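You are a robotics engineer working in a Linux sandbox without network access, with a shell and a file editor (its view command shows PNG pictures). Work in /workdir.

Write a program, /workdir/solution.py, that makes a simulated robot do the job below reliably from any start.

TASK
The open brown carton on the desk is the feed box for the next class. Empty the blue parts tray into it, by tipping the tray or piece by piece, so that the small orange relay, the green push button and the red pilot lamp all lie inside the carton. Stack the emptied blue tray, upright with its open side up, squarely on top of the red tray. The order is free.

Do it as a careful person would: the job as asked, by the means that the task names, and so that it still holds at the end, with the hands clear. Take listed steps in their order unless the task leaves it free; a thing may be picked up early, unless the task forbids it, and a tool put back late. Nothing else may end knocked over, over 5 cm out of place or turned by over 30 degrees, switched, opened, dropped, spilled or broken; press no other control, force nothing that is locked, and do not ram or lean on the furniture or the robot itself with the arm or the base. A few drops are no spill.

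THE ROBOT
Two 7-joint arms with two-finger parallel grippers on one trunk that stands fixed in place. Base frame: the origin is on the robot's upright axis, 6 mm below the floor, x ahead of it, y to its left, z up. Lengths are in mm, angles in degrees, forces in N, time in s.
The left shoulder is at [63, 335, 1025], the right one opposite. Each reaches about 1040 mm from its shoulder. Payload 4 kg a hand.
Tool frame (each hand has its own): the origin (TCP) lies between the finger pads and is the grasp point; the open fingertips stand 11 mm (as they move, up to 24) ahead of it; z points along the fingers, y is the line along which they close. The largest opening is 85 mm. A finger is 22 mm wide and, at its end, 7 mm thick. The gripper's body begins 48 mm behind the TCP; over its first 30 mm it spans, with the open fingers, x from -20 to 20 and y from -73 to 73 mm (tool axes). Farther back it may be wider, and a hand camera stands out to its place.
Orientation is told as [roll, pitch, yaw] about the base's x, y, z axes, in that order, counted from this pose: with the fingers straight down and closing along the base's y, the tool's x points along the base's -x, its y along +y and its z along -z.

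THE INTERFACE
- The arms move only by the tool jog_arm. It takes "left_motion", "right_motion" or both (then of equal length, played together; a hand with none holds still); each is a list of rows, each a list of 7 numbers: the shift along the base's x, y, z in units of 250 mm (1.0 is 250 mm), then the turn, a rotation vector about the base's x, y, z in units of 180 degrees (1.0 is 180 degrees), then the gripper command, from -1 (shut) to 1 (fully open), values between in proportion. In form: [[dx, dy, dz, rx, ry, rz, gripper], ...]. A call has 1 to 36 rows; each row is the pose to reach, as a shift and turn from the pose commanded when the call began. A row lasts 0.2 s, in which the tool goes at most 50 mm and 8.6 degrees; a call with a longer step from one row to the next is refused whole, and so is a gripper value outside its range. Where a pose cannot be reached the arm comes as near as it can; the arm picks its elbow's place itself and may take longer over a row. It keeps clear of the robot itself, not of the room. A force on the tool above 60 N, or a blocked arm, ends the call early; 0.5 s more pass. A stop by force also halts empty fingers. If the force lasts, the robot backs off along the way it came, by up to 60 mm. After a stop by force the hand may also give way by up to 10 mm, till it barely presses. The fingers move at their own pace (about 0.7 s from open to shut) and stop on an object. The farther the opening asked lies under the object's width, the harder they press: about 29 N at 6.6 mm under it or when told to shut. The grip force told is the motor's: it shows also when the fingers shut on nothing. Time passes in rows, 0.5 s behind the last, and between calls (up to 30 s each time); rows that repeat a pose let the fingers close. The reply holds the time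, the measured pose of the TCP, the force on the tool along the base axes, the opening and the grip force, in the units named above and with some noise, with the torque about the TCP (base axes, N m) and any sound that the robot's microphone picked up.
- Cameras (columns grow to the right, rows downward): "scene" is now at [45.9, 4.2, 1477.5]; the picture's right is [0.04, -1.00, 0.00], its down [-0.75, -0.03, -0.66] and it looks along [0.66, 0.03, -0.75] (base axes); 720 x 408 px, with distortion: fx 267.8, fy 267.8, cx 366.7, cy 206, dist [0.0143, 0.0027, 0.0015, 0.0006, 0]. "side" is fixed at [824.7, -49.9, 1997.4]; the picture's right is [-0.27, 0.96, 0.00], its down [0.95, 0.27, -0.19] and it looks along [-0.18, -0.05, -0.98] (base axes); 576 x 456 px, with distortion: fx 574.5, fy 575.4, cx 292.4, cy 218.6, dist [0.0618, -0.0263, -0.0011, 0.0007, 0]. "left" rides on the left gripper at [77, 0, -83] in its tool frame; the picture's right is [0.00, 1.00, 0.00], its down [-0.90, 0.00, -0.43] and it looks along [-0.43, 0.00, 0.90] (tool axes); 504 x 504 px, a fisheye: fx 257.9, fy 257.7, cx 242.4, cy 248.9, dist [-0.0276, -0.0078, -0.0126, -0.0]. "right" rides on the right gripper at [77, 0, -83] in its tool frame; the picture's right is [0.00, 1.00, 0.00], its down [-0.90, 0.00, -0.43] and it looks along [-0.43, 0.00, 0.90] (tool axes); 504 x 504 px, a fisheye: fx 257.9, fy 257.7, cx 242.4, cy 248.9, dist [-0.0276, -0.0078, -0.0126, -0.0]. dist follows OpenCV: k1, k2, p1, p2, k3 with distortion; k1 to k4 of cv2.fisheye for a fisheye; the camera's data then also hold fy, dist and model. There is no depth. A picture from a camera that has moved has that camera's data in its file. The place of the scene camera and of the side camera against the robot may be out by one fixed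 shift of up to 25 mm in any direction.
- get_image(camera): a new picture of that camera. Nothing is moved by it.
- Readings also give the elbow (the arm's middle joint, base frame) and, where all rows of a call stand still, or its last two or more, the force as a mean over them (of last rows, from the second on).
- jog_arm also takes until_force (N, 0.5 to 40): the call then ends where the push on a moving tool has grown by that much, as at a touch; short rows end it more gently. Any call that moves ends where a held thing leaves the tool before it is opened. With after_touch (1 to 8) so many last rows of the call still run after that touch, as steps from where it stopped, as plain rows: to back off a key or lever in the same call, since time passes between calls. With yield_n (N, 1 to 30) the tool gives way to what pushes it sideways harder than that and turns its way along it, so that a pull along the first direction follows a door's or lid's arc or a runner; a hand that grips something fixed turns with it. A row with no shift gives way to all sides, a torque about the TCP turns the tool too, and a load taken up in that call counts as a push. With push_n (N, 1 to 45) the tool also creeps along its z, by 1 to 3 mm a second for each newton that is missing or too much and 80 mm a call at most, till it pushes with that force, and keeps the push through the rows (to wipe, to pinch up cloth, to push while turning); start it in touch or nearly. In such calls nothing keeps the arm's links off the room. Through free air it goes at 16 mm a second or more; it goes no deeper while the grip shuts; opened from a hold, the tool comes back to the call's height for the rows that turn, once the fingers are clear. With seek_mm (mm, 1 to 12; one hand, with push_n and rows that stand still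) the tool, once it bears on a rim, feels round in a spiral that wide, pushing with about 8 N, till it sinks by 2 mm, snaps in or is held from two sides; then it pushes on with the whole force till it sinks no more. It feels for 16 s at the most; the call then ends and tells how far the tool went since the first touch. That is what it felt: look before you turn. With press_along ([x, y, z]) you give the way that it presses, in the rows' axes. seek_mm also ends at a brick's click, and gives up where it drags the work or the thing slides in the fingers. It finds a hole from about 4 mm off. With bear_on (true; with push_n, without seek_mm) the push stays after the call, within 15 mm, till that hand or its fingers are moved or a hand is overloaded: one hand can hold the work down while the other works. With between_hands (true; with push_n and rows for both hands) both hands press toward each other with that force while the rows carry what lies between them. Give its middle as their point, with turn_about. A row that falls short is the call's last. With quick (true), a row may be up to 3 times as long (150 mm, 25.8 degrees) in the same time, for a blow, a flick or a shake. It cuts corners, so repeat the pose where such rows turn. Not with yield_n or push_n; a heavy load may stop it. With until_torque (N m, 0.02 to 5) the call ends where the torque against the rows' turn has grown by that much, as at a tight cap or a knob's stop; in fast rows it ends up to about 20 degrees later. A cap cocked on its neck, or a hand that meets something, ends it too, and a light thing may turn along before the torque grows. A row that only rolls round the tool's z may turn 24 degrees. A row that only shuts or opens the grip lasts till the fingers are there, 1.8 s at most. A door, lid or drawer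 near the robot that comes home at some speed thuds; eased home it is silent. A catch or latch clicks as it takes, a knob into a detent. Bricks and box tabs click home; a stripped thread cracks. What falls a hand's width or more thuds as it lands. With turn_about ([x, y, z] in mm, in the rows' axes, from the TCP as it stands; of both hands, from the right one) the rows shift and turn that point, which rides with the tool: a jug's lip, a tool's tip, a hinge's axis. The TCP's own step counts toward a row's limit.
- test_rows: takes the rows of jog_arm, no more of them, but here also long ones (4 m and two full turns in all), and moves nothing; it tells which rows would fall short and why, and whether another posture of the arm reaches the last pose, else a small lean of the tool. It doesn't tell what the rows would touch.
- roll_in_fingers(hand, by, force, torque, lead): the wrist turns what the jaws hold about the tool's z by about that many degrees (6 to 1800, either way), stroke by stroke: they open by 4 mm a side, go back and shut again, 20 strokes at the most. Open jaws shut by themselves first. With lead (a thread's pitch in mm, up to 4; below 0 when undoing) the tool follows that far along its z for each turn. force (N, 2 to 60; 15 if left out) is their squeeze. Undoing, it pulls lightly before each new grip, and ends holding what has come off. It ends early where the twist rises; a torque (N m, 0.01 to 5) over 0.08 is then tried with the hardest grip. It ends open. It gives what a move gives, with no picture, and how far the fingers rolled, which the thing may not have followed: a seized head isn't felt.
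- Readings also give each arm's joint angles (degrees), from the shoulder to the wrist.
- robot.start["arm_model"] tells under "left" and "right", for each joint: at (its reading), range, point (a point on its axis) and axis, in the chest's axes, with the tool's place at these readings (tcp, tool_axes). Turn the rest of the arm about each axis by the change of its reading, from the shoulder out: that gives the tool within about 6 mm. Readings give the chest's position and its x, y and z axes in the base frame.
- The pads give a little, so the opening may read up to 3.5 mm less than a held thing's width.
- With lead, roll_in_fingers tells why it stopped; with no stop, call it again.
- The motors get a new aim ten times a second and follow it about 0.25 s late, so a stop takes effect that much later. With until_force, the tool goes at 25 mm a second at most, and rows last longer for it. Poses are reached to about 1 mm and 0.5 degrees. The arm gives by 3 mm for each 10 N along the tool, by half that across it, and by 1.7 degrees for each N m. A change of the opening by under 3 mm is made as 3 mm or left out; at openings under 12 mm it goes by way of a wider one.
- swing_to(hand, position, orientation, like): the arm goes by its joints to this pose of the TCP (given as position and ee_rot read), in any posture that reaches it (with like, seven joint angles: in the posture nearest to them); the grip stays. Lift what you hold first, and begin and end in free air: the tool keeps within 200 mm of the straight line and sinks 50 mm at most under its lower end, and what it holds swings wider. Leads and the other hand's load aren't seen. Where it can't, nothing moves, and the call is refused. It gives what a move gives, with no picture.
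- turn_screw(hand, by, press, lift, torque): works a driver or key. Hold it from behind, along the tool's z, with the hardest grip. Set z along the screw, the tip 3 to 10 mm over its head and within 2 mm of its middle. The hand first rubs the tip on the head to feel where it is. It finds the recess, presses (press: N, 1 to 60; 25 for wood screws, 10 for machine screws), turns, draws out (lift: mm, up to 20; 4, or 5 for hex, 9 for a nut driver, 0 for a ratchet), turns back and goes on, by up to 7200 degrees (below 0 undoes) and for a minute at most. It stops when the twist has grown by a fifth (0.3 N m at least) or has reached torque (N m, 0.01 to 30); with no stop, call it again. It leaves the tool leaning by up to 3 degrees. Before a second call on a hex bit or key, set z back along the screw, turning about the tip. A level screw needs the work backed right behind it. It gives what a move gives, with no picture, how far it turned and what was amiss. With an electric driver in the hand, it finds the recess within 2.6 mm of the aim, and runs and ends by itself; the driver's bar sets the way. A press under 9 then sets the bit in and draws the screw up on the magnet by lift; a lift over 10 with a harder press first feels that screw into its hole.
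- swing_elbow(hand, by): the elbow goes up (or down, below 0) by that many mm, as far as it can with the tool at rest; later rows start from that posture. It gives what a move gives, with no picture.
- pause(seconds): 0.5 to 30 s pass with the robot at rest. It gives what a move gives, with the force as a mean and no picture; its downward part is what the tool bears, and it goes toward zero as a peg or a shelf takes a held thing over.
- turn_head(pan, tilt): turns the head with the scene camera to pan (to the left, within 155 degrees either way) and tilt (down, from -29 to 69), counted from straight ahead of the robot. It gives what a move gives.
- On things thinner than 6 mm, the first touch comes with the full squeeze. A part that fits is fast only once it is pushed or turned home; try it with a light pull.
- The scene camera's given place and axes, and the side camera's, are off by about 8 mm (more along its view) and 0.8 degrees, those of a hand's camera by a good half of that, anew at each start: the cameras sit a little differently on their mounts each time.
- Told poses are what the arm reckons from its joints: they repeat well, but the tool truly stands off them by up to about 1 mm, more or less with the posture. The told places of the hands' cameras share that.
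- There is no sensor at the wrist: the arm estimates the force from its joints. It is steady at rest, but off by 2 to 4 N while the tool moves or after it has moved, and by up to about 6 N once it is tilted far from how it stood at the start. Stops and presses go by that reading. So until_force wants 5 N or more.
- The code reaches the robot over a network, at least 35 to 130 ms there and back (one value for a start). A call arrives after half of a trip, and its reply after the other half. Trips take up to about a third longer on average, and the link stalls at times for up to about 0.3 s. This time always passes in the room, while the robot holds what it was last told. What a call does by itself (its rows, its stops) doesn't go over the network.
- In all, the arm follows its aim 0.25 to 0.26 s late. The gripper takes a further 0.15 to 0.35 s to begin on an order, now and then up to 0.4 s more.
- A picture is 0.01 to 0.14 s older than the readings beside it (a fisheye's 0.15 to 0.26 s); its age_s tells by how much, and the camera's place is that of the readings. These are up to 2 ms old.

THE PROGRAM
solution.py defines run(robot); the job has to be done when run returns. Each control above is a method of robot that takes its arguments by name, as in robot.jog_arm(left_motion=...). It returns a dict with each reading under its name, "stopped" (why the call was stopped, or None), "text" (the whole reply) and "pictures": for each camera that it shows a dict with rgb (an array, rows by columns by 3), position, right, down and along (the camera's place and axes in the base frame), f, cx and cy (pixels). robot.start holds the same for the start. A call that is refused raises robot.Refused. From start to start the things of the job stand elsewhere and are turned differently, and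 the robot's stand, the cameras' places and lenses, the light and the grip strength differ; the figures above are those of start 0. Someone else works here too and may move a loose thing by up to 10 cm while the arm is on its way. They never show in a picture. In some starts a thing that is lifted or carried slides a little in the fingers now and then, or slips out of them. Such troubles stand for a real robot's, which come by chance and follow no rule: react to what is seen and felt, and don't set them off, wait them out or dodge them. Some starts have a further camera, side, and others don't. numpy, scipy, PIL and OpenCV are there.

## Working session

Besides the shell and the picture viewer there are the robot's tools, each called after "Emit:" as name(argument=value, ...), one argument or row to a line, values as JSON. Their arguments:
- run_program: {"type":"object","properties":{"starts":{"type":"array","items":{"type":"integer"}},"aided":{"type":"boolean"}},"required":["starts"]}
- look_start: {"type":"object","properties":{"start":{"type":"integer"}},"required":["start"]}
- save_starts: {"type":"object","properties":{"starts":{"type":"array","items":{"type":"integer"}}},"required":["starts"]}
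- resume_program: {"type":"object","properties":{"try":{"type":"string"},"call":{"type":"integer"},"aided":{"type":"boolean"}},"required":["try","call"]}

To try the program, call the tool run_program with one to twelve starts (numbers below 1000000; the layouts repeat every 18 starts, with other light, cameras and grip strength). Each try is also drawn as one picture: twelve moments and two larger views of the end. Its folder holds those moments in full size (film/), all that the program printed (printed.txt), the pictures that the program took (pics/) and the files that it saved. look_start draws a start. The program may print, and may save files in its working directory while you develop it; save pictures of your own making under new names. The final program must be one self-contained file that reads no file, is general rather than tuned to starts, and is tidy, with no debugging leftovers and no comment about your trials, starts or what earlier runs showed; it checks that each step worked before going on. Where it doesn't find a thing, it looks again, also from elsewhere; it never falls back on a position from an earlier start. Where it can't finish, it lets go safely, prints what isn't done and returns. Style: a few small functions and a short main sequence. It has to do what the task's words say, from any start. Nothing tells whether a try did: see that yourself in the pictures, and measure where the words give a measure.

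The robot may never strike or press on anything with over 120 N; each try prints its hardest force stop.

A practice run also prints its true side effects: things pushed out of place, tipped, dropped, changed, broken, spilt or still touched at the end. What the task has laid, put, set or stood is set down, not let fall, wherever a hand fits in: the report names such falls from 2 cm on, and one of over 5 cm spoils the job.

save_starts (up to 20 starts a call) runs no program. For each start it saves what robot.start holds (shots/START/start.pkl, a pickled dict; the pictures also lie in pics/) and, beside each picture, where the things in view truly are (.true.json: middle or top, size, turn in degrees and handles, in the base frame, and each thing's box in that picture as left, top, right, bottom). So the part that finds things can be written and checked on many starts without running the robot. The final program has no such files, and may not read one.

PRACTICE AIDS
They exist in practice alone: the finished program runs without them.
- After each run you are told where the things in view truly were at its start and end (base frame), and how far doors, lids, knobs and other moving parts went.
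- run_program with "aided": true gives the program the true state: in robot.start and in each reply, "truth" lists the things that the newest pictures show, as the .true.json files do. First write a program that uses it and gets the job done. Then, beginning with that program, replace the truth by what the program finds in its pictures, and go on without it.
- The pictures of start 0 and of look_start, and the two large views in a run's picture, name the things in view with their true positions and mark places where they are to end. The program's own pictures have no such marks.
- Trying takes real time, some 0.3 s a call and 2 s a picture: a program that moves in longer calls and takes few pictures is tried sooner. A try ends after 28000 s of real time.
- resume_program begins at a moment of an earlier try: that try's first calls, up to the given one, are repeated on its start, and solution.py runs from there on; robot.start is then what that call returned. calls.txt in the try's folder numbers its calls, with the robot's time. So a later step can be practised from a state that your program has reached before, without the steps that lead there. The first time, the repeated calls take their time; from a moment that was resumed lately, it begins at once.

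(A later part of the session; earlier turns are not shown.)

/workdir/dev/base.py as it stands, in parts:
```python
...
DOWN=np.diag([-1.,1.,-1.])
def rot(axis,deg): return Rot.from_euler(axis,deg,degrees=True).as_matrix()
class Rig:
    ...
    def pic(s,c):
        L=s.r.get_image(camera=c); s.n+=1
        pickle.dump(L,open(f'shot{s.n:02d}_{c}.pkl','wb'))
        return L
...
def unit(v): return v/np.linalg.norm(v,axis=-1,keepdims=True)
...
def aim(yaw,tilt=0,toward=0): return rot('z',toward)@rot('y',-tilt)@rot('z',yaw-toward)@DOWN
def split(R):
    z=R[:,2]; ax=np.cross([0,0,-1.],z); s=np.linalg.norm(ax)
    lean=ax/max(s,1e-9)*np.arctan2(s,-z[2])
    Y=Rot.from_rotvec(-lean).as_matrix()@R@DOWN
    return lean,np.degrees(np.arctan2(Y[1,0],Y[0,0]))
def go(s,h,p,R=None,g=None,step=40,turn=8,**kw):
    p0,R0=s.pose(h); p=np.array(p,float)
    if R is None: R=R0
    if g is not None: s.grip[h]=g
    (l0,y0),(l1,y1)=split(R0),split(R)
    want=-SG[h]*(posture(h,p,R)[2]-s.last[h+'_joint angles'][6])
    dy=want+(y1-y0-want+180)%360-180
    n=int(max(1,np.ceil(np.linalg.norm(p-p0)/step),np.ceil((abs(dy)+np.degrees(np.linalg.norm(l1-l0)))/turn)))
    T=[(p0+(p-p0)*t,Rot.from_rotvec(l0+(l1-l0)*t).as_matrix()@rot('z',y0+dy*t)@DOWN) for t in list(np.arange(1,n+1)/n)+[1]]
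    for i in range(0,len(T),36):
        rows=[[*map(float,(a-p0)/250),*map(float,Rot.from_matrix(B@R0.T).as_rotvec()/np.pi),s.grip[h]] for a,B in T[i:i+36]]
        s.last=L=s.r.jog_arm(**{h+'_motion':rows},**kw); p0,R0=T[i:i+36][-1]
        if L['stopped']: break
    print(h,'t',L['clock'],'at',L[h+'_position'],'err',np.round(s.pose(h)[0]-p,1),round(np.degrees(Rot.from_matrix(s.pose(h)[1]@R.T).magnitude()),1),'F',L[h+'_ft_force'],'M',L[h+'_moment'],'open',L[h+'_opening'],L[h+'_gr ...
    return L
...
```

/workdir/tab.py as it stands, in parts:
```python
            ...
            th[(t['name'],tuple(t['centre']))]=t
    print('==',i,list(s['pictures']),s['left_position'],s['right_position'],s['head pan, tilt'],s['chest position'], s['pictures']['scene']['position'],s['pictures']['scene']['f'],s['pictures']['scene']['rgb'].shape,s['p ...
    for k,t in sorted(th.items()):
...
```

Emit:
run_program(
  starts=[0],
  aided=true,
)

```text
start 0: the program ran to its end; ended at 63 s after 36 calls; force stops 0; side effects: none; picture: runs/003_start0/film.png
truly, at the start (base frame, mm): relay middle [744.0, 101.0, 831.0], turned -6.0 degrees; open carton middle [704.0, -119.0, 914.0], turned 92.0 degrees; spare button middle [752.0, 189.0, 841.0], turned -6.0 degrees; pilot lamp middle [759.0, 258.0, 843.0], turned -6.0 degrees; parts tray middle [752.0, 189.0, 851.0], turned 84.0 degrees; parts tray middle [708.0, -448.0, 851.0], turned -178.0 degrees
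truly, at the end (base frame, mm): relay middle [744.0, 101.0, 831.0], turned -6.0 degrees; open carton middle [689.0, -181.0, 914.0], turned 91.0 degrees; spare button middle [752.0, 189.0, 841.0], turned -6.0 degrees; pilot lamp middle [759.0, 258.0, 843.0], turned -6.0 degrees; parts tray middle [752.0, 189.0, 851.0], turned 84.0 degrees; parts tray middle [708.0, -448.0, 851.0], turned -178.0 degrees
truly, parts that move: second resistance box tens knob turns from 0 (shut) to 270 (open) degrees: 0 at the start, 0 to 0 on the way, 0 at the end; second resistance box hundreds knob turns from 0 (shut) to 270 (open) degrees: 270 at the start, 270 to 270 on the way, 270 at the end; second voltmeter input switch turns from -7 (shut) to 7 (open) degrees: -7 at the start, -7 to -7 on the way, -7 at the end; second power console voltage knob turns from 0 (shut) to 228 (open) degrees: -0 at the start, -0 to -0 on the way, -0 at the end; second logic module second input switch turns from -7 (shut) to 7 (open) degrees: -7 at the start, -7 to -7 on the way, -7 at the end; second power console direct current switch turns from -7 (shut) to 7 (open) degrees: -7 at the start, -7 to -7 on the way, -7 at the end; second power console direct voltage knob turns from 0 (shut) to 240 (open) degrees: 0 at the start, 0 to 0 on the way, 0 at the end; second desk right drawer slides from 0 (shut) to 320 (open) mm: 0 at the start, 0 to 0 on the way, 0 at the end
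 [280.0, -120.0]}
left t 39.6 at [479.4, 279.5, 1149.4] err [-0.6 -0.5 -0.6] 0.2 F [1.4, 1.3, 1.5] M [-0.11, -0.01, -0.13] open 85.1 0.0 q [  7  20  40  80 -47 105 -61] model [574.  97. -71.]  {'left_mean force': [1.37, 1.19, 1.4], 'right_mean force': [-0.78, -1.69, -0.4], "left joints allow a turn about the tool's z of": [240.0, -120.0]}
left t 41.3 at [520.2, 120.0, 1149.8] err [ 0.2  0.  -0.2] 0.4 F [1.0, 3.0, 0.2] M [0.17, -0.09, -0.14] open 85.1 0.1 q [ 10  28  30  92 -76 101 -57] model [521.  89. -61.]  {"left joints allow a turn about the tool's z of": [230.0, -120.0]}
right t 44.6 at [519.5, -99.9, 1079.7] err [-0.5  0.1 -0.3] 0.2 F [0.7, -0.5, -0.1] M [0.2, 0.17, 0.16] open 29.1 0.0 q [ 48  31  42  64 -20  92 -12] model [630.  89. -27.]  {"right joints allow a turn about the tool's z of": [190.0, -210.0]}
right t 46.8 at [420.1, -300.4, 1180.0] err [ 0.1 -0.4  0. ] 0.0 F [1.9, -0.2, -0.7] M [0.12, 0.41, 0.06] open 29.1 0.1 q [43  8 47 76 -6 99  3] model [588.  99.  -5.]  {"right joints allow a turn about the tool's z of": [220.0, -170.0]}
left t 48.9 at [690.4, 99.3, 1000.6] err [ 0.4 -0.7  0.6] 0.5 F [0.6, -0.9, -0.2] M [0.19, 0.04, -0.07] open 85.1 0.2 q [ 14  49  32  70 -80  85 -56] model [606.  69. -62.]  {"left joints allow a turn about the tool's z of": [230.0, -120.0]}
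left t 50.7 at [689.1, 0.2, 1099.8] err [-0.9  0.2 -0.2] 0.5 F [2.5, 1.0, 0.3] M [0.07, 0.11, -0.3] open 85.1 0.1 q [ 32  44  43  48 -61  82 -91] model [ 677.   72. -102.]  {"left joints allow a turn about the tool's z of": [280.0, -80.0]}
left t 52.9 at [731.2, 200.8, 1019.7] err [ 1.2  0.8 -0.3] 0.4 F [2.8, 0.2, 0.7] M [0.02, 0.23, 0.01] open 85.1 0.1 q [ 24  53  52  38 -44  91 -85] model [ 697.   84. -100.]  {"left joints allow a turn about the tool's z of": [270.0, -90.0]}
left t 55.2 at [745.1, 120.1, 930.9] err [0.1 0.1 0.9] 0.3 F [3.6, 0.8, -0.3] M [-0.21, 0.3, -0.22] open 85.1 0.0 q [ 25  66  51  23 -47  94 -92] model [ 722.   89. -101.]  {"left joints allow a turn about the tool's z of": [270.0, -80.0]}
left t 59.2 at [719.6, 198.9, 1019.5] err [-0.4 -1.1 -0.5] 0.3 F [3.1, 0.4, 1.4] M [0.1, 0.06, -0.02] open 85.1 0.0 q [ 24  49  42  43 -34  86   4] model [688.  82. -10.]  {"left joints allow a turn about the tool's z of": [180.0, -180.0]}
left t 62.0 at [419.3, 400.7, 1179.7] err [-0.7  0.7 -0.3] 0.3 F [2.9, 0.1, 1.4] M [0.1, 0.17, -0.1] open 85.1 0.1 q [30  9 51 75 -7 99 20] model [592.  99.  11.]  {"left joints allow a turn about the tool's z of": [160.0, -230.0]}
```

```bash
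cd /workdir/runs/003_start0; grep -E "^(left|right) t" printed.txt | head -11| sed -e 's/F \[.* q /q /' -e 's/{.*//' ; python3 -c "
import pickle,glob
from PIL import Image
fs=sorted(glob.glob('shot*.pkl'))
M=Image.new('RGB',(504*4,400*3))
j=0
for f in fs:
    L=pickle.load(open(f,'rb'))
    print(f,[t['centre'] for t in L['truth'] if t['name']=='open carton'])
    p=list(L['pictures'].values())[0]
    im=Image.fromarray(p['rgb'])
    if 'scene' in f:
        if j>0: continue
        im=im.crop((280,120,448,254)).resize((504,400),Image.LANCZOS)
    M.paste(im.crop((0,0,504,400)),(j%4*504,j//4*400)); j+=1
M.save('/workdir/pics/e1.png')
"
```

```text
left t 3.1 at [450.0, 300.7, 1200.0] err [0.  0.7 0. ] 0.2 q [ 15   4  11  75   0  91 146] model [587.  91. 145.]  
right t 6.5 at [500.0, 0.4, 1230.0] err [0.  0.4 0. ] 0.1 q [ 42  35   8  24   2 114  54] model [720. 114.  53.]  
right t 9.7 at [499.8, -0.4, 1229.8] err [-0.2 -0.4 -0.2] 0.2 q [ 45  35  18  24  -6 114 -33] model [720. 114. -37.]  
right t 11.6 at [654.2, -97.9, 1164.5] err [-35.8  22.1  14.5] 0.6 q [ 22  52  14   2 -13 117 -21] model [746. 115. -18.]  
right t 15.7 at [669.0, -108.2, 1156.0] err [-21.   11.8   6. ] 48.6 q [ 21  53  37   1 -36 116  22] model [746. 115.  72.]  
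right t 20.8 at [690.0, -200.5, 1101.0] err [ 0.  -0.5  1. ] 0.2 q [ 14  41  43  54 -62  92 -72] model [658.  80. -83.]  
right t 22.8 at [690.0, -330.2, 979.9] err [ 0.  -0.2 -0.1] 0.3 q [-10  57  32  57 -75 102 -49] model [651.  88. -56.]  
right t 27.5 at [560.3, -329.6, 1100.0] err [0.3 0.4 0. ] 0.4 q [ 30  21  45  76 -17  78  14] model [586.  76.   0.]  
right t 31.1 at [519.9, -100.1, 1080.1] err [-0.1 -0.1  0.1] 0.3 q [ 39  29  23  63 -11  90  72] model [630.  89.  63.]  
left t 39.6 at [479.4, 279.5, 1149.4] err [-0.6 -0.5 -0.6] 0.2 q [  7  20  40  80 -47 105 -61] model [574.  97. -71.]  
left t 41.3 at [520.2, 120.0, 1149.8] err [ 0.2  0.  -0.2] 0.4 q [ 10  28  30  92 -76 101 -57] model [521.  89. -61.]  
shot01_scene.pkl [[704.0, -119.0, 914.0]]
shot02_scene.pkl [[704.0, -119.0, 914.0]]
shot03_right.pkl [[704.0, -119.0, 914.0]]
shot04_right.pkl [[704.0, -119.0, 914.0]]
shot05_right.pkl [[704.0, -119.0, 914.0]]
shot06_right.pkl [[689.0, -181.0, 914.0]]
shot07_left.pkl [[689.0, -181.0, 914.0]]
shot08_left.pkl [[689.0, -181.0, 914.0]]
shot09_left.pkl [[689.0, -181.0, 914.0]]
shot10_left.pkl [[689.0, -181.0, 914.0]]
shot11_left.pkl [[689.0, -181.0, 914.0]]
shot12_left.pkl [[689.0, -181.0, 914.0]]
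shot13_left.pkl [[689.0, -181.0, 914.0]]
shot14_scene.pkl [[689.0, -181.0, 914.0]]
```

View /workdir/pics/e1.png

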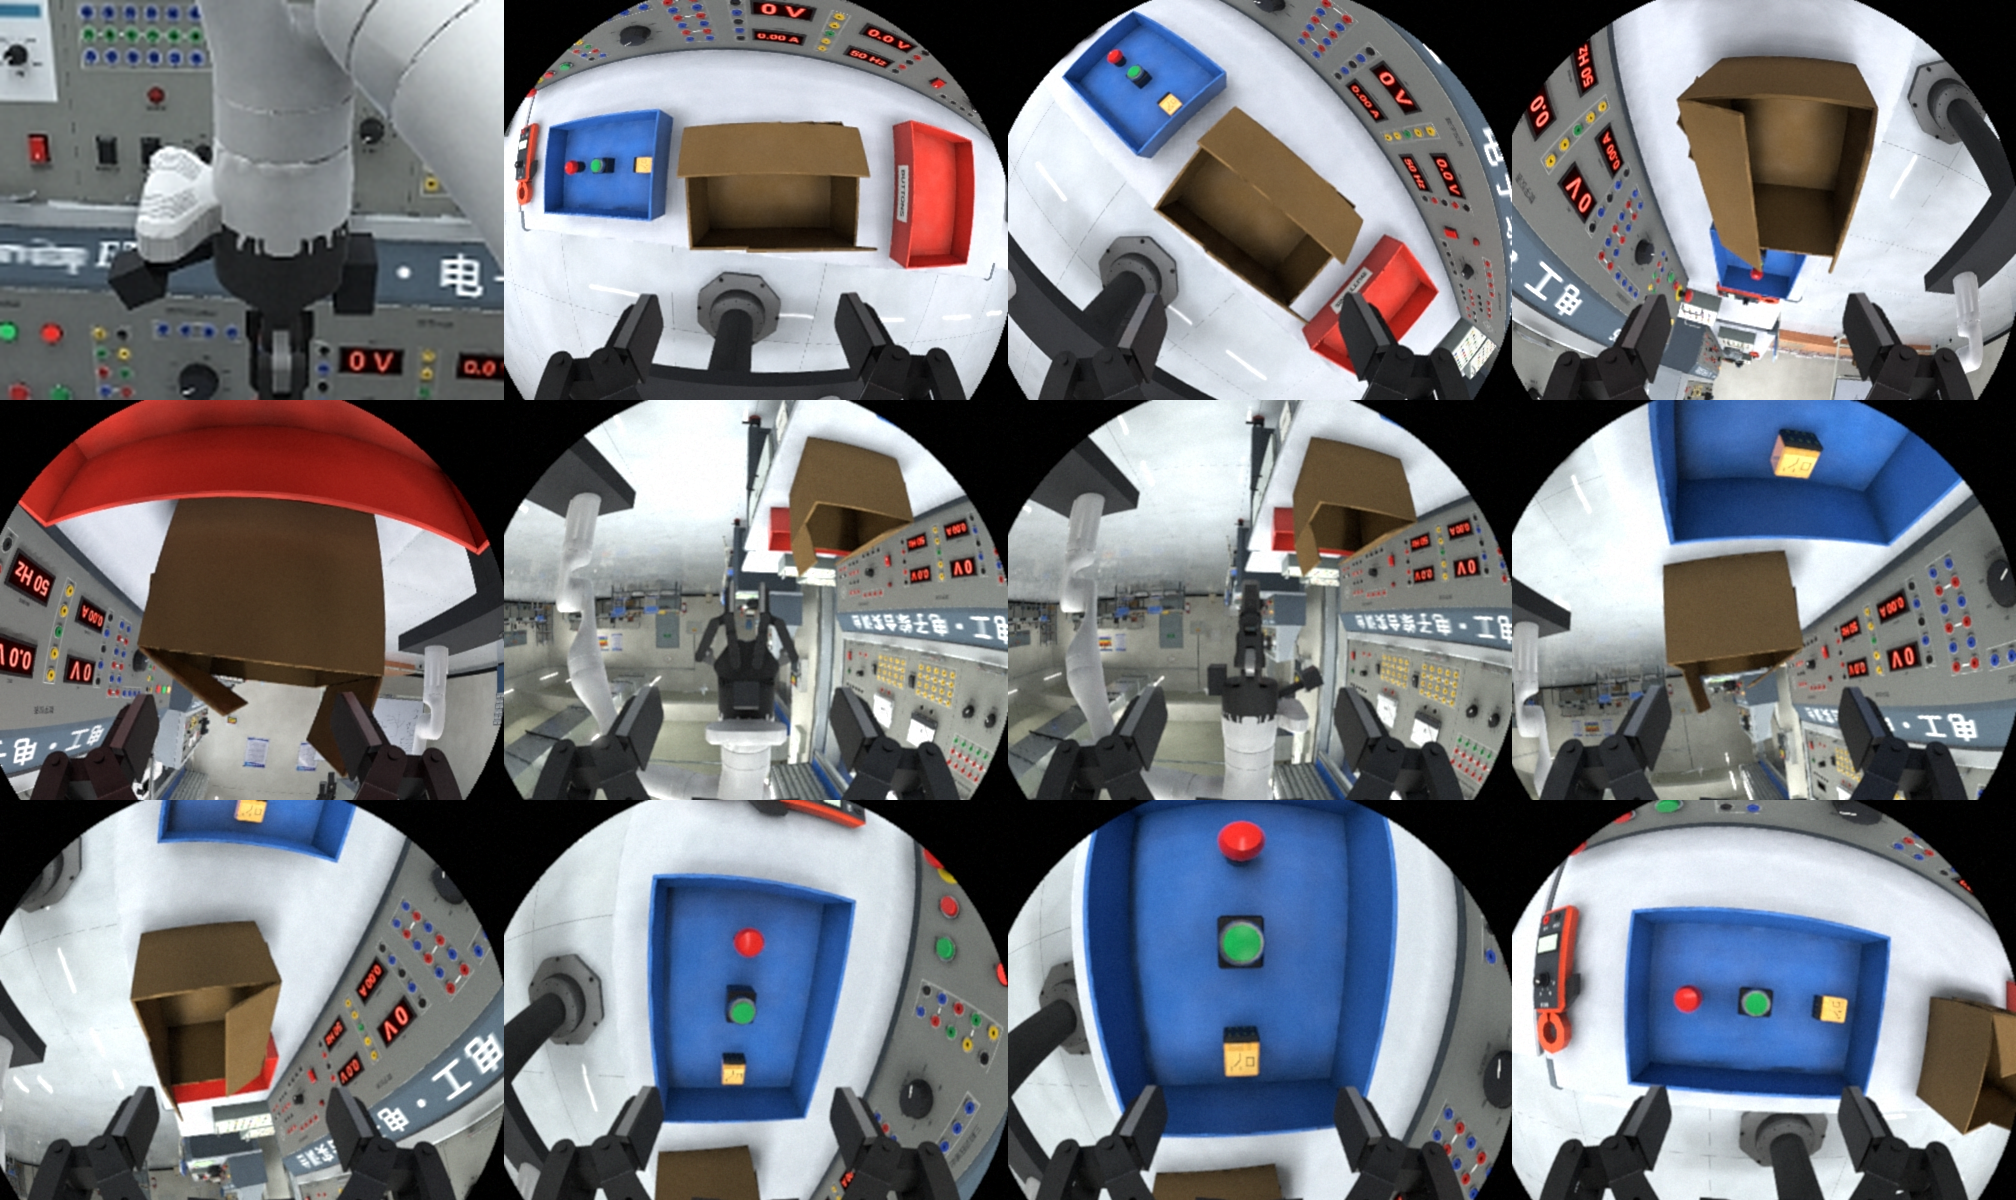

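```bash
cd /workdir; cat > dev/vis.py <<'E'
import pickle,glob,json
import numpy as np, cv2
from scipy.spatial.transform import Rotation as Rot
from scipy.optimize import least_squares
from scipy.ndimage import map_coordinates
from base import rot, unit
def K(p): return np.array([[p['f'],0,p['cx']],[0,p['fy'],p['cy']],[0,0,1.]])
def rays(p,px):
    px=np.asarray(px,float).reshape(-1,1,2)
    lens=cv2.fisheye if p['model']=='fisheye' else cv2
    u=lens.undistortPoints(px,K(p),np.array(p['dist'],float)).reshape(-1,2)
    return unit(np.c_[u,np.ones(len(u))])
def campose(p,m=np.zeros(6)):
    A=np.array([p['right'],p['down'],p['along']]).T
    return p['position']+A@m[:3], A@Rot.from_rotvec(m[3:],degrees=True).as_matrix()
def project(p,P,m=np.zeros(6)):
    c,A=campose(p,m); Q=((np.asarray(P,float)-c)@A).reshape(-1,1,3)
    lens=cv2.fisheye if p['model']=='fisheye' else cv2
    return lens.projectPoints(Q,np.zeros(3),np.zeros(3),K(p),np.array(p['dist'],float))[0].reshape(-1,2)
def balance(rgb):
    f=rgb.astype(np.float32); v=f.max(2); lo=f.min(2)
    g=(lo>0.72*v)&(v>90)&(v<250)
    w=np.median(f[g]/f[g].mean(1,keepdims=True),axis=0)
    return f/w/255
COL={'blue':(217,17,.52,.1),'red':(3,13,.45,.2),'carton':(36,16,.3,.03)}
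def mask(rgb,name):
    h,s,v=cv2.split(cv2.cvtColor(cv2.GaussianBlur(balance(rgb),(0,0),.8),cv2.COLOR_RGB2HSV))
    h0,dh,s0,v0=COL[name]
    m=((np.abs((h-h0+180)%360-180)<dh)&(s>s0)&(v*s>v0)).astype(np.uint8)
    return cv2.morphologyEx(m,cv2.MORPH_OPEN,np.ones((3,3),np.uint8))
def outline(p,name):
    m=mask(p['rgb'],name)
    cs=cv2.findContours(m,cv2.RETR_EXTERNAL,cv2.CHAIN_APPROX_NONE)[0]
    if not cs: return np.zeros((0,2))
    c=max(cs,key=cv2.contourArea)[:,0].astype(float)
    if len(c)<80: return np.zeros((0,2))
    t=unit(np.roll(c,-3,0)-np.roll(c,3,0)+1e-9); n=np.c_[-t[:,1],t[:,0]]
    s=np.arange(-3,4.1,.5); Q=c[:,None]+s[None,:,None]*n[:,None]
    f=balance(p['rgb'])
    prof=np.stack([map_coordinates(f[...,k],[Q[...,1],Q[...,0]],order=1) for k in range(3)],-1)
    g=np.linalg.norm(np.diff(prof,axis=1),axis=2); g=np.maximum(g-.4*g.max(1,keepdims=True),1e-9)
    e=(g*(s[1:]-.25)).sum(1)/g.sum(1)
    out=prof[:,-1]
    ok=(out.min(1)>.25)&(out.min(1)>.6*out.max(1))
    return (c+e[:,None]*n)[ok]
def outside(d,V):
    N=np.cross(V[:,None],V[None]).reshape(-1,3); l=np.linalg.norm(N,axis=1); N=N[l>1e-6]/l[l>1e-6,None]
    N=N[(N@V.T).max(1)<1e-7]
    return (d@N.T).max(1)
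def box(x,y,z): return np.array([[a,b,c] for a in x for b in y for c in z],float)
def place(V,q): return V@rot('z',q[3]).T+q[:3]
def resid(p,d,pieces,q,m):
    c,A=campose(p,m)
    return p['f']*np.min([outside(d,(place(V,q)-c)@A) for V in pieces],0)
def draw(im,p,pieces,q,m,k=1,col=(255,255,0)):
    for V in pieces:
        W=place(V,q)
        for i in range(len(V)):
            for j in range(i):
                if bin(i^j).count('1')==1:
                    u=project(p,np.linspace(W[i],W[j],12),m)
                    cv2.polylines(im,[np.round(((u+.5)*k-.5)*16).astype(np.int32)],False,col,1,cv2.LINE_AA,4)
E
cat > dev/shape.py <<'E'
from vis import *
views=[]
def truthposes(th):
    o={}
    tr=[t for t in th if t['name']=='parts tray']
    for t in th:
        n={'open carton':'carton','parts tray':'blue' if t['centre'][1]>-100 else 'red'}.get(t['name'])
        if n: o[n]=np.array([*t['centre'][:2],t['foot_top_z'][0],t['yaw']])
    return o
for f in sorted(glob.glob('../runs/00[23]_start0/shot*.pkl')):
    L=pickle.load(open(f,'rb')); cam,p=list(L['pictures'].items())[0]
    views.append((cam,p,truthposes(L['truth']),f))
for i in (4,7,8,10,11,13,14,16):
    L=pickle.load(open(f'../shots/{i}/start.pkl','rb'))
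    views.append((f'side{i}',L['pictures']['side'],truthposes(json.load(open(f'../shots/{i}/pics/000_side.true.json'))['things']),str(i)))
obs=[];cams=[];objs=[]
C0=np.r_[box([-108,108],[-70,78],[0,130]),[[-108,-72,130],[-108,-10,175],[108,-72,130],[108,-10,175]],[[-108,78,130],[-108,65,196],[35,78,130],[35,65,196]]]
def pieces(n,C,T):
    return [C[:8],C[8:12],C[12:]] if n=='carton' else [box([-130,130],[-90,90],[T[0],70]),box([-130+T[1],130-T[1]],[-90+T[1],90-T[1]],[0,10])]
for cam,p,tp,f in views:
    for n,q in tp.items():
        e=outline(p,n)
        if len(e)<60: continue
        d=rays(p,e[::2]); r=resid(p,d,pieces(n,C0,[3,4]),q,np.zeros(6))
        if np.median(abs(r))>20: continue
        if cam not in cams: cams.append(cam)
        if tuple(q) not in objs: objs.append(tuple(q))
        obs.append((cams.index(cam),p,n,objs.index(tuple(q)),d,f))
nc,no=len(cams),len(objs)
def unpack(x): return C0+x[:48].reshape(-1,3),np.array([3,4])+x[48:50],x[50:50+6*nc].reshape(-1,6),np.array(objs)+x[50+6*nc:].reshape(-1,4)
sig=np.r_[[15]*48,3,3,[4,4,4,.5,.5,.5]*2,[15,15,15,1,1,1]*(nc-2),[.15]*4*no]
def F(x,s):
    C,T,M,Q=unpack(x)
    r=np.concatenate([resid(p,d,pieces(n,C,T),Q[o],M[c]) for c,p,n,o,d,f in obs])
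    return np.r_[np.sign(r)*s*np.sqrt(np.log1p((r/s)**2)),x/sig]
x=np.zeros(len(sig))
for s in (4,1,.6): x=least_squares(F,x,args=(s,),max_nfev=10,x_scale=sig).x
C,T,M,Q=unpack(x); np.set_printoptions(precision=1,suppress=True)
print(C,T);np.set_printoptions(precision=2,suppress=True);print(cams,M[:4],Q[:4])
for c,p,n,o,d,f in obs:
    r=resid(p,d,pieces(n,C,T),Q[o],M[c]); print(f[-16:-4],n,len(r),round(np.median(r),2),round(np.median(abs(r)),2),end=' | ')
ims=[]
for c,p,n,o,d,f in obs:
    if n=='carton' and any(k in f for k in ('002_start0/shot05','003_start0/shot05','003_start0/shot03','003_start0/shot10','003_start0/shot06','002_start0/shot04')):
        im=cv2.resize(p['rgb'],None,fx=2,fy=2,interpolation=cv2.INTER_CUBIC); draw(im,p,pieces(n,C,T),Q[o],M[c],2)
        u=(project(p,place(C,Q[o]),M[c]).mean(0)*2).astype(int); u=np.clip(u,300,700); ims.append(im[u[1]-260:u[1]+260,u[0]-300:u[0]+300])
cv2.imwrite('../pics/e1.png',np.vstack([np.hstack(ims[:3]),np.hstack(ims[3:6])])[...,::-1])
pickle.dump((cams,M),open('mount0.pkl','wb'))
E
cd dev; time python3 shape.py
```

```text
[[-110.5  -78.7    2.4]
 [-110.   -79.3  131.5]
 [-108.7   80.     1.4]
 [-110.5   79.8  130.8]
 [ 108.3  -80.1    1.5]
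 [ 107.6  -79.9  132.7]
 [ 110.6   79.4    1.8]
 [ 108.8   79.8  129.5]
 [-110.6  -81.1  131.4]
 [-111.5  -13.2  167.4]
 [ 109.6  -79.4  130.4]
 [ 109.3  -14.8  165. ]
 [-104.9   81.1  142.3]
 [-114.7   59.5  194.7]
 [  20.7   81.1  132.2]
 [  35.    64.4  195.9]] [17.1  1.7]
['left', 'right', 'scene', 'side4', 'side7', 'side8', 'side10', 'side11', 'side13', 'side14', 'side16'] [[  0.39   4.13  -5.75  -0.45  -0.37  -0.15]
 [ -1.71   2.47  -0.45  -0.01   0.17   0.27]
 [-10.2   -4.41  -5.73   0.36   0.07  -0.04]
 [-12.77  -5.49   3.81   0.34   0.03   0.01]] [[ 704.02 -119.08  815.83   91.59]
 [ 752.66  188.74  815.35   84.09]
 [ 707.44 -448.18  815.52 -178.1 ]
 [ 688.82 -180.96  816.08   91.19]]
/shot01_left carton 166 -0.02 0.16 | /shot01_left blue 233 0.07 0.23 | /shot02_left carton 133 -0.01 0.39 | /shot02_left blue 398 0.72 1.16 | /shot03_left carton 181 0.28 0.39 | /shot03_left blue 214 -0.85 0.85 | /shot03_left red 39 0.32 0.32 | /shot04_left carton 240 -0.02 0.15 | /shot04_left blue 197 -2.86 2.86 | /shot04_left red 152 0.09 0.26 | shot05_right carton 335 -0.07 0.24 | shot05_right blue 146 0.2 0.38 | shot05_right red 206 -0.13 0.37 | shot06_right carton 153 -0.28 0.3 | shot06_right red 377 0.01 0.2 | shot07_right carton 197 0.0 0.26 | shot07_right red 373 -0.16 0.23 | shot08_right carton 153 0.32 0.99 | shot08_right red 238 0.26 0.31 | shot09_scene carton 123 0.21 0.33 | shot09_scene blue 111 -0.15 0.27 | shot09_scene red 103 -0.05 0.3 | shot10_scene carton 132 0.01 0.16 | shot10_scene blue 132 -0.02 0.16 | shot10_scene red 113 -0.02 0.09 | shot11_scene carton 133 0.01 0.15 | shot11_scene blue 133 -0.05 0.16 | shot11_scene red 131 -0.01 0.11 | shot12_right carton 154 0.12 0.45 | shot12_right blue 50 -0.08 0.1 | shot12_right red 144 0.04 0.18 | shot01_scene carton 116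 -0.02 0.16 | shot01_scene blue 126 -0.04 0.14 | shot01_scene red 108 -3.41 3.41 | shot02_scene carton 122 -0.02 0.16 | shot02_scene blue 126 -0.04 0.14 | shot02_scene red 102 -4.38 4.38 | shot03_right carton 296 -0.36 0.37 | shot03_right blue 157 -0.25 0.26 | shot03_right red 214 -0.41 0.42 | shot04_right carton 239 0.16 0.22 | shot04_right blue 143 0.07 0.14 | shot04_right red 98 -2.08 2.08 | shot05_right carton 266 0.09 0.27 | shot05_right blue 62 0.64 0.69 | shot06_right carton 366 0.03 0.22 | shot06_right red 124 0.12 0.17 | /shot07_left carton 168 -0.02 0.45 | /shot07_left red 39 -1.96 1.96 | /shot08_left carton 168 0.27 0.5 | /shot08_left red 39 -1.24 1.24 | /shot09_left carton 255 0.12 0.17 | /shot09_left blue 215 0.19 0.52 | /shot10_left carton 200 -0.01 0.11 | /shot10_left blue 153 -1.23 1.23 | /shot11_left carton 95 -0.4 0.44 | /shot11_left blue 381 -0.0 0.27 | /shot12_left carton 83 -0.07 0.11 | /shot12_left blue 386 -0.17 0.47 | /shot13_left carton 131 0.2 0.2 | /shot13_left blue 400 -0.51 0.53 | shot14_scene carton 103 -0.12 0.3 | shot14_scene blue 120 -0.3 0.39 | shot14_scene red 89 -0.14 0.3 |  carton 179 0.06 0.2 |  blue 188 -1.46 1.46 |  red 199 -0.66 0.66 |  carton 136 0.09 0.23 |  blue 168 -0.34 0.4 |  red 108 -0.14 0.21 |  carton 147 -0.05 0.38 |  blue 191 -0.31 0.35 |  red 146 -0.4 0.45 |  carton 170 0.05 0.24 |  blue 154 -0.44 0.44 |  red 205 -0.15 0.25 |  carton 134 0.05 0.22 |  blue 119 -0.13 0.27 |  red 205 -0.08 0.21 |  carton 192 -0.01 0.28 |  blue 225 -2.24 2.24 |  red 208 -0.29 0.44 |  carton 177 -0.3 0.45 |  blue 194 -0.36 0.43 |  red 211 -0.31 0.42 |  carton 138 0.04 0.2 |  blue 148 -0.47 0.47 |  red 146 -0.54 0.56 | 
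real	2m30.310s
user	2m38.168s
sys	0m2.469s
```

View /workdir/pics/e1.png

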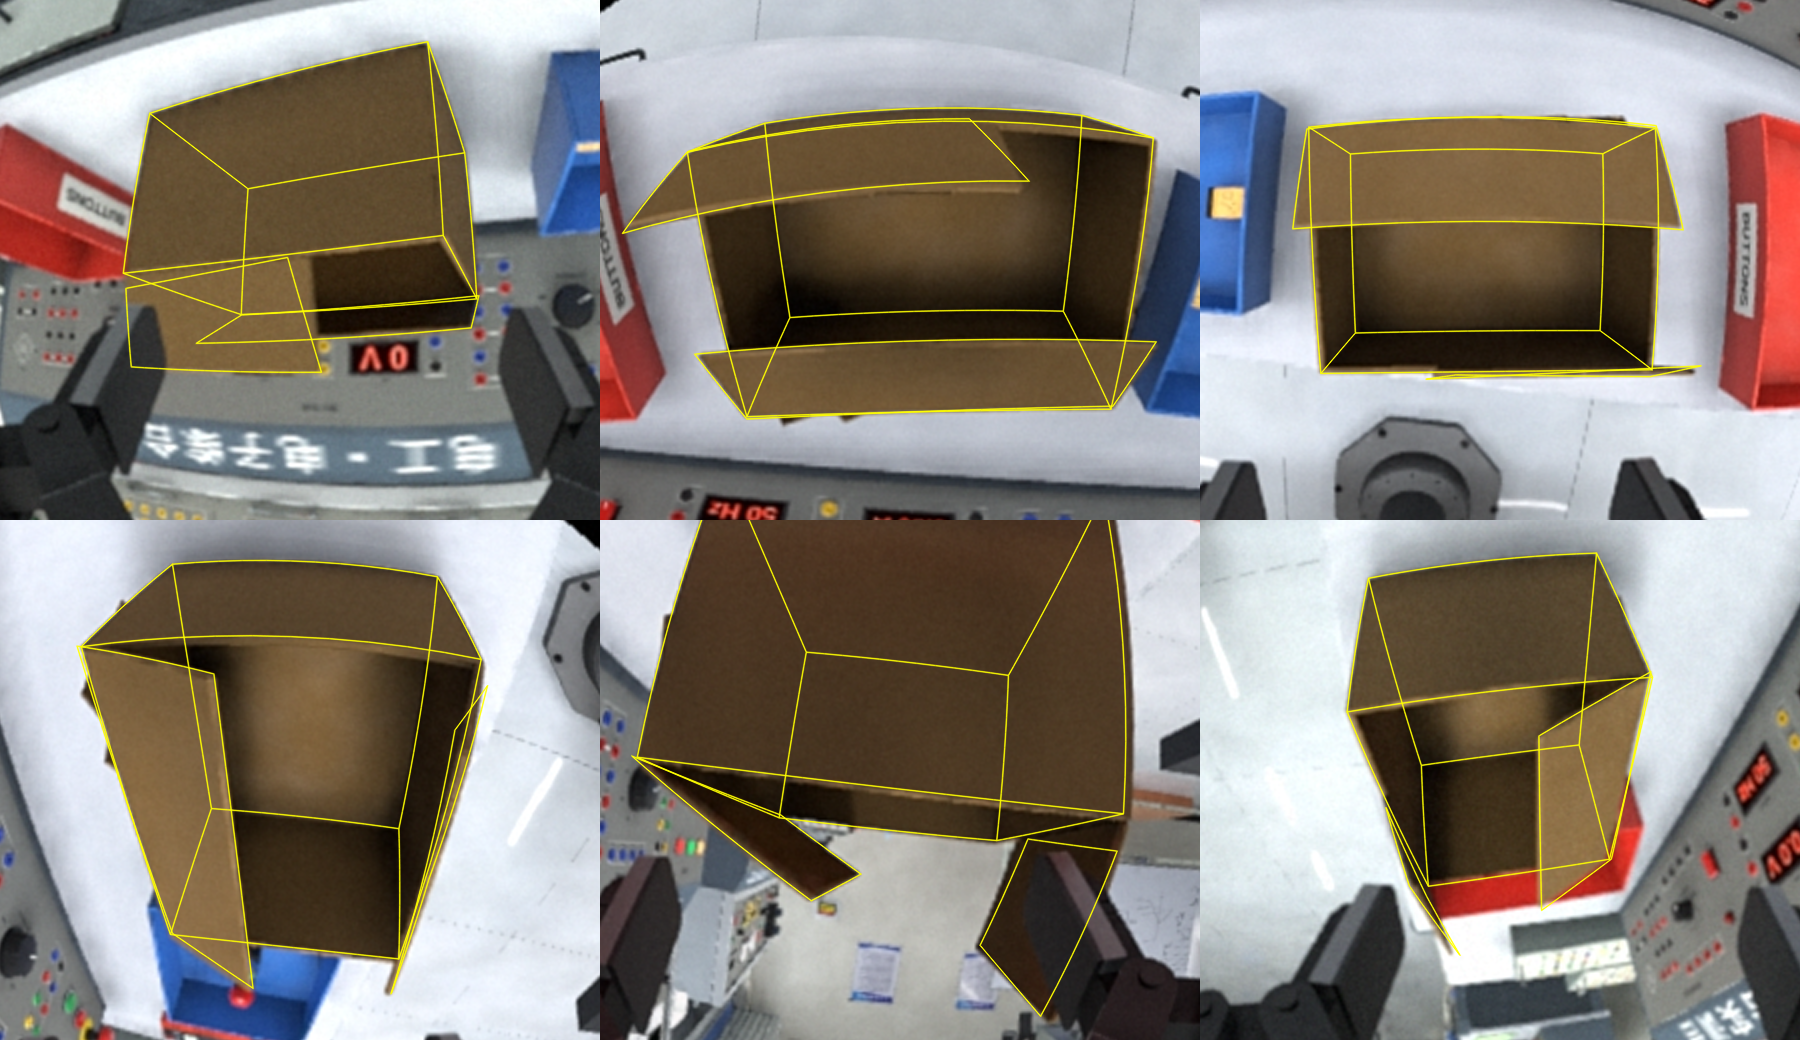

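```bash
cd /workdir/dev; cat > t1.py <<'E'
from vis import *
from base import DOWN
cams,M=pickle.load(open('mount0.pkl','rb'))
def load(r,n):
    L=pickle.load(open(glob.glob(f'../runs/{r:03d}_*/shot{n:02d}*')[0],'rb')); c,p=list(L['pictures'].items())[0]; return L,p,M[cams.index(c)]
out=[]
for n,ax in ((7,1),(8,0)):
    L,p,m=load(3,n); t=np.array(L['right_position']); R=rot('xyz',L['right_ee_rot'])@DOWN
    a,b=np.meshgrid(np.arange(-110,110,.4),np.arange(-220,40,.4))
    P=t+a[...,None]*R[:,ax]+b[...,None]*R[:,2]
    u=project(p,P.reshape(-1,3),m).reshape(*a.shape,2).astype(np.float32)
    im=cv2.remap((255*(p['rgb']/255)**.6).astype(np.uint8),u,None,cv2.INTER_CUBIC)
    for x in range(-100,101,20):
        for z in range(-220,40,20): cv2.circle(im,(int((x+110)/.4),int((z+220)/.4)),2,(255,0,0) if x and z else (0,255,0),-1)
    out.append(im)
ims=[]
for r,n,name in((2,4,'blue'),(3,4,'red')):
    L,p,m=load(r,n); e=outline(p,name); im=cv2.resize(p['rgb'],None,fx=2.4,fy=2.4,interpolation=cv2.INTER_CUBIC)
    for u in e: im[int((u[1]+.5)*2.4),min(int((u[0]+.5)*2.4),1205)]=(255,255,0)
    c=np.clip((e.mean(0)*2.4).astype(int),250,950); ims.append(im[c[1]-162:c[1]+163,c[0]-250:c[0]+250])
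cv2.imwrite('../pics/e1.png',np.hstack(out+[np.vstack(ims)])[...,::-1])
E
python3 t1.py
```

```text
Traceback (most recent call last):
  File "/workdir/dev/t1.py", line 8, in <module>
    L,p,m=load(3,n); t=np.array(L['right_position']); R=rot('xyz',L['right_ee_rot'])@DOWN
                                ~^^^^^^^^^^^^^^^^^^
KeyError: 'right_position'
```

View /workdir/pics/e1.png

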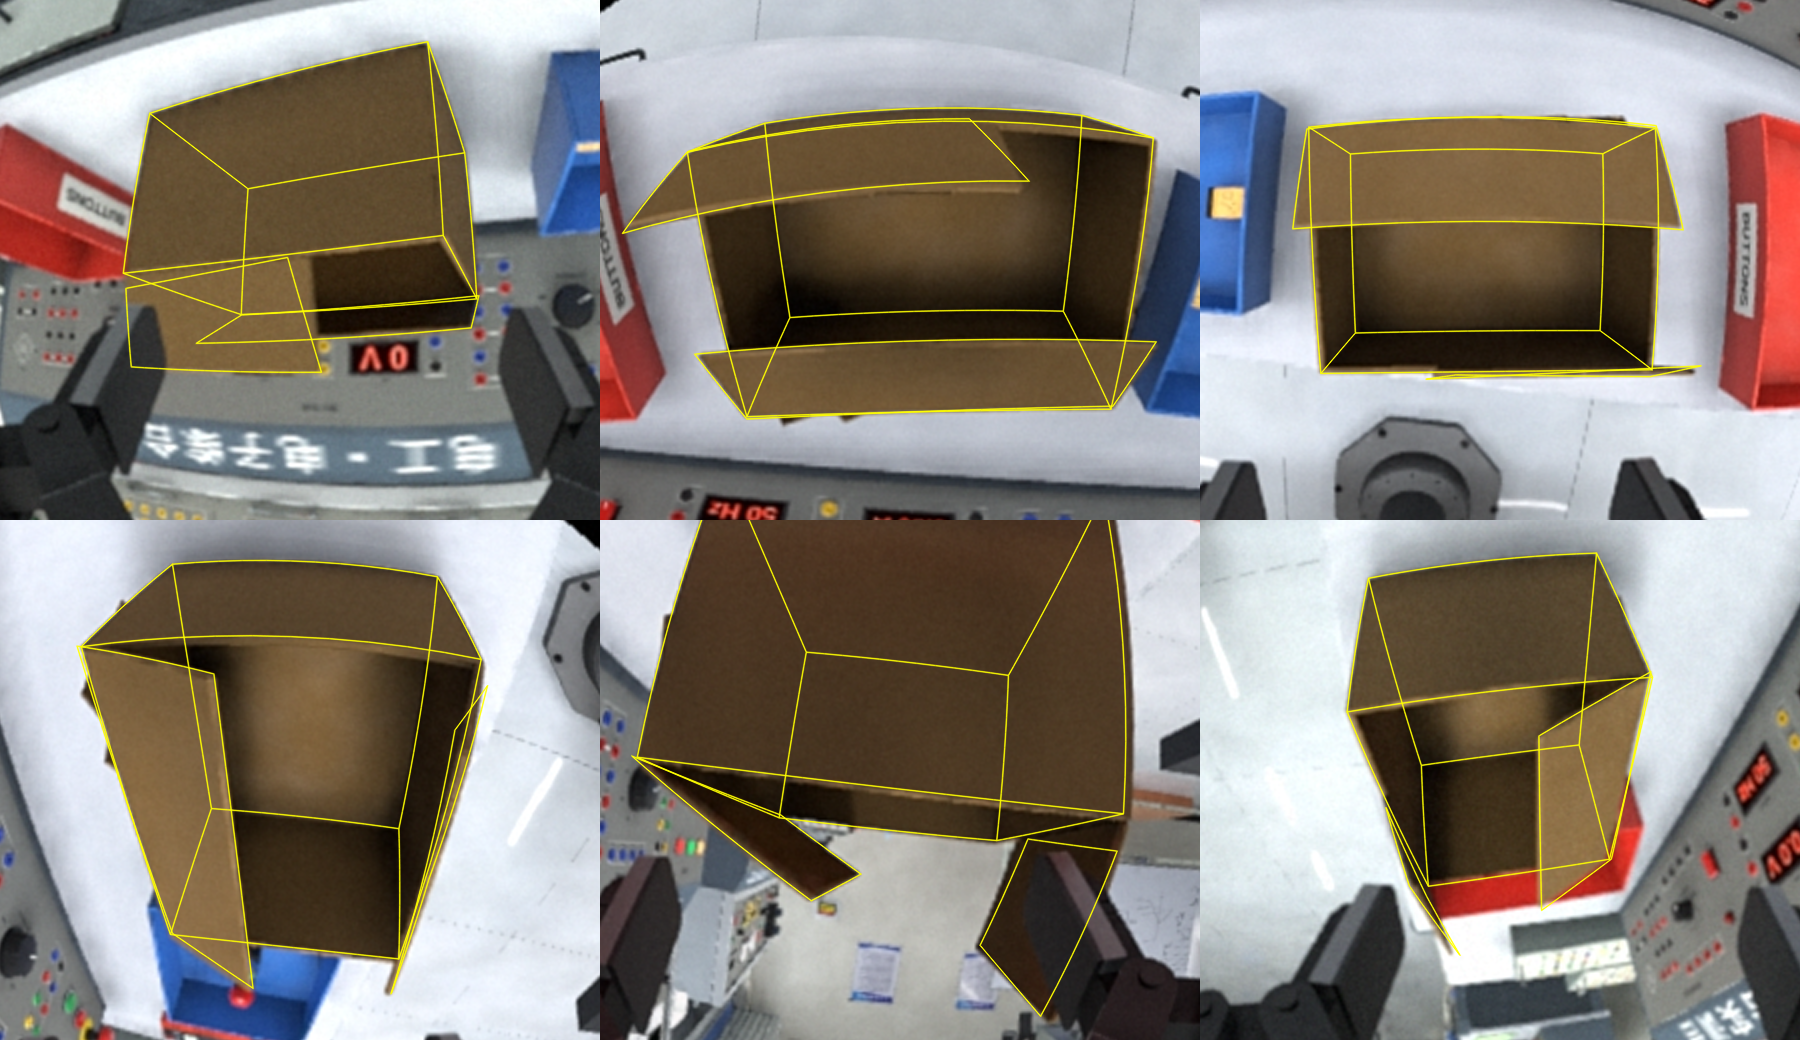

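```bash
cd /workdir/dev; sed -i "s/t=np.array(L\['right_position'\]); R=rot('xyz',L\['right_ee_rot'\])@DOWN/t=np.array([519.7,-100,1080]); R=rot('z',-90 if n==7 else 180)@DOWN/" t1.py; rm ../pics/e1.png; python3 t1.py
```

```text
(no output)
```

View /workdir/pics/e1.png

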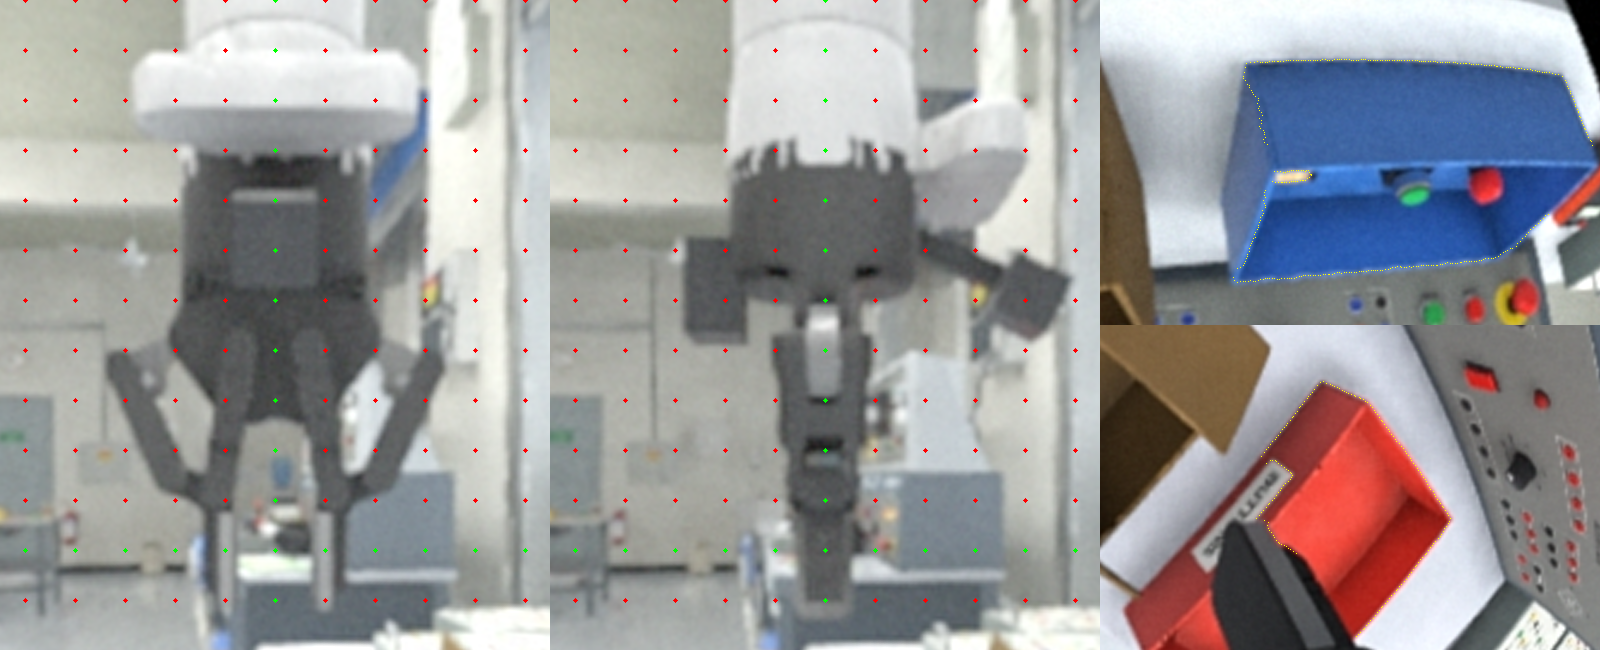

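```bash
cd /workdir; sed -i "s/,{k:v for k,v in L.items() if k not in s.r.start and k!='pictures'} or ''/,{k:v for k,v in L.items() if k not in s.r.start and k!='pictures' and 'allow' not in k and 'mean' not in k} or ''/" dev/base.py; cat >> dev/base.py <<'E'
def truth(g,show=()):
    th=g.pic('side')['truth']; o={}
    trays=[t for t in th if t['name']=='parts tray']
    for t in th: o[t['name'].split()[-1]]=t
    o['blue']=trays[0]; o['red']=trays[-1]
    for k in show: print('   TRUE',k,{a:b for a,b in o.get(k,{}).items() if a not in('box','size','name')})
    return o
def cmd(w): return w/42.5-1
E
cat dev/base.py > solution.py; cat >> solution.py <<'E'
def run(robot):
    g=Rig(robot); Z=np.array([0,0,1.])
    T=truth(g); desk=T['blue']['foot_top_z'][0]
    g.go('right',(420,-380,1150),aim(-30,0))
    for name,hz,rel in (('relay',31,115),('button',36,140),('lamp',48,200)):
        c=np.array(T[name]['centre']); R=aim(T[name]['yaw']-90)
        g.go('left',(c[0]-30,c[1],desk+235),R,g=cmd(55))
        g.go('left',(c[0],c[1],desk+120),R)
        T=truth(g,[name]); c=np.array(T[name]['centre']); R=aim(T[name]['yaw']-90)
        g.go('left',(c[0],c[1],desk+hz),R,step=20)
        g.go('left',(c[0],c[1],desk+hz),R,g=-1)
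        g.go('left',(c[0],c[1],desk+hz),R,g=-1); g.pic('left')
        g.go('left',(c[0],c[1],desk+120),R)
        g.go('left',(c[0]-30,c[1],desk+260),R)
        T=truth(g,[name,'carton']); C=T['carton']; p=np.array([*C['centre'][:2],desk])+rot('z',C['yaw'])@[50,25,0]; R=aim(C['yaw']-90)
        g.go('left',p+260*Z,R); g.pic('left')
        T=truth(g,[name,'carton']); C=T['carton']; p=np.array([*C['centre'][:2],desk])+rot('z',C['yaw'])@[50,25,0]; R=aim(C['yaw']-90)
        g.go('left',p+260*Z,R)
        g.go('left',p+rel*Z,R,step=20)
        g.go('left',p+rel*Z,R,g=cmd(48)); g.go('left',p+rel*Z,R)
        g.go('left',p+260*Z,R); g.pic('left')
        T=truth(g,[name,'carton'])
    g.go('left',(420,420,1150),aim(-90,0))
    B=T['blue']; yaw=B['yaw']-90
    p=np.array([*B['centre'][:2],desk])+rot('z',yaw)@[-5,-128.5,58]; R=aim(yaw+180,35,yaw)
    g.go('right',(520,-100,1150),R)
    g.go('right',p+200*Z,R,g=cmd(30)); g.pic('right')
    g.go('right',p+60*Z,R); g.pic('right')
    g.go('right',p,R,until_force=8);g.pic('right');truth(g,['blue','carton'])
E
```

```text
(no output)
```

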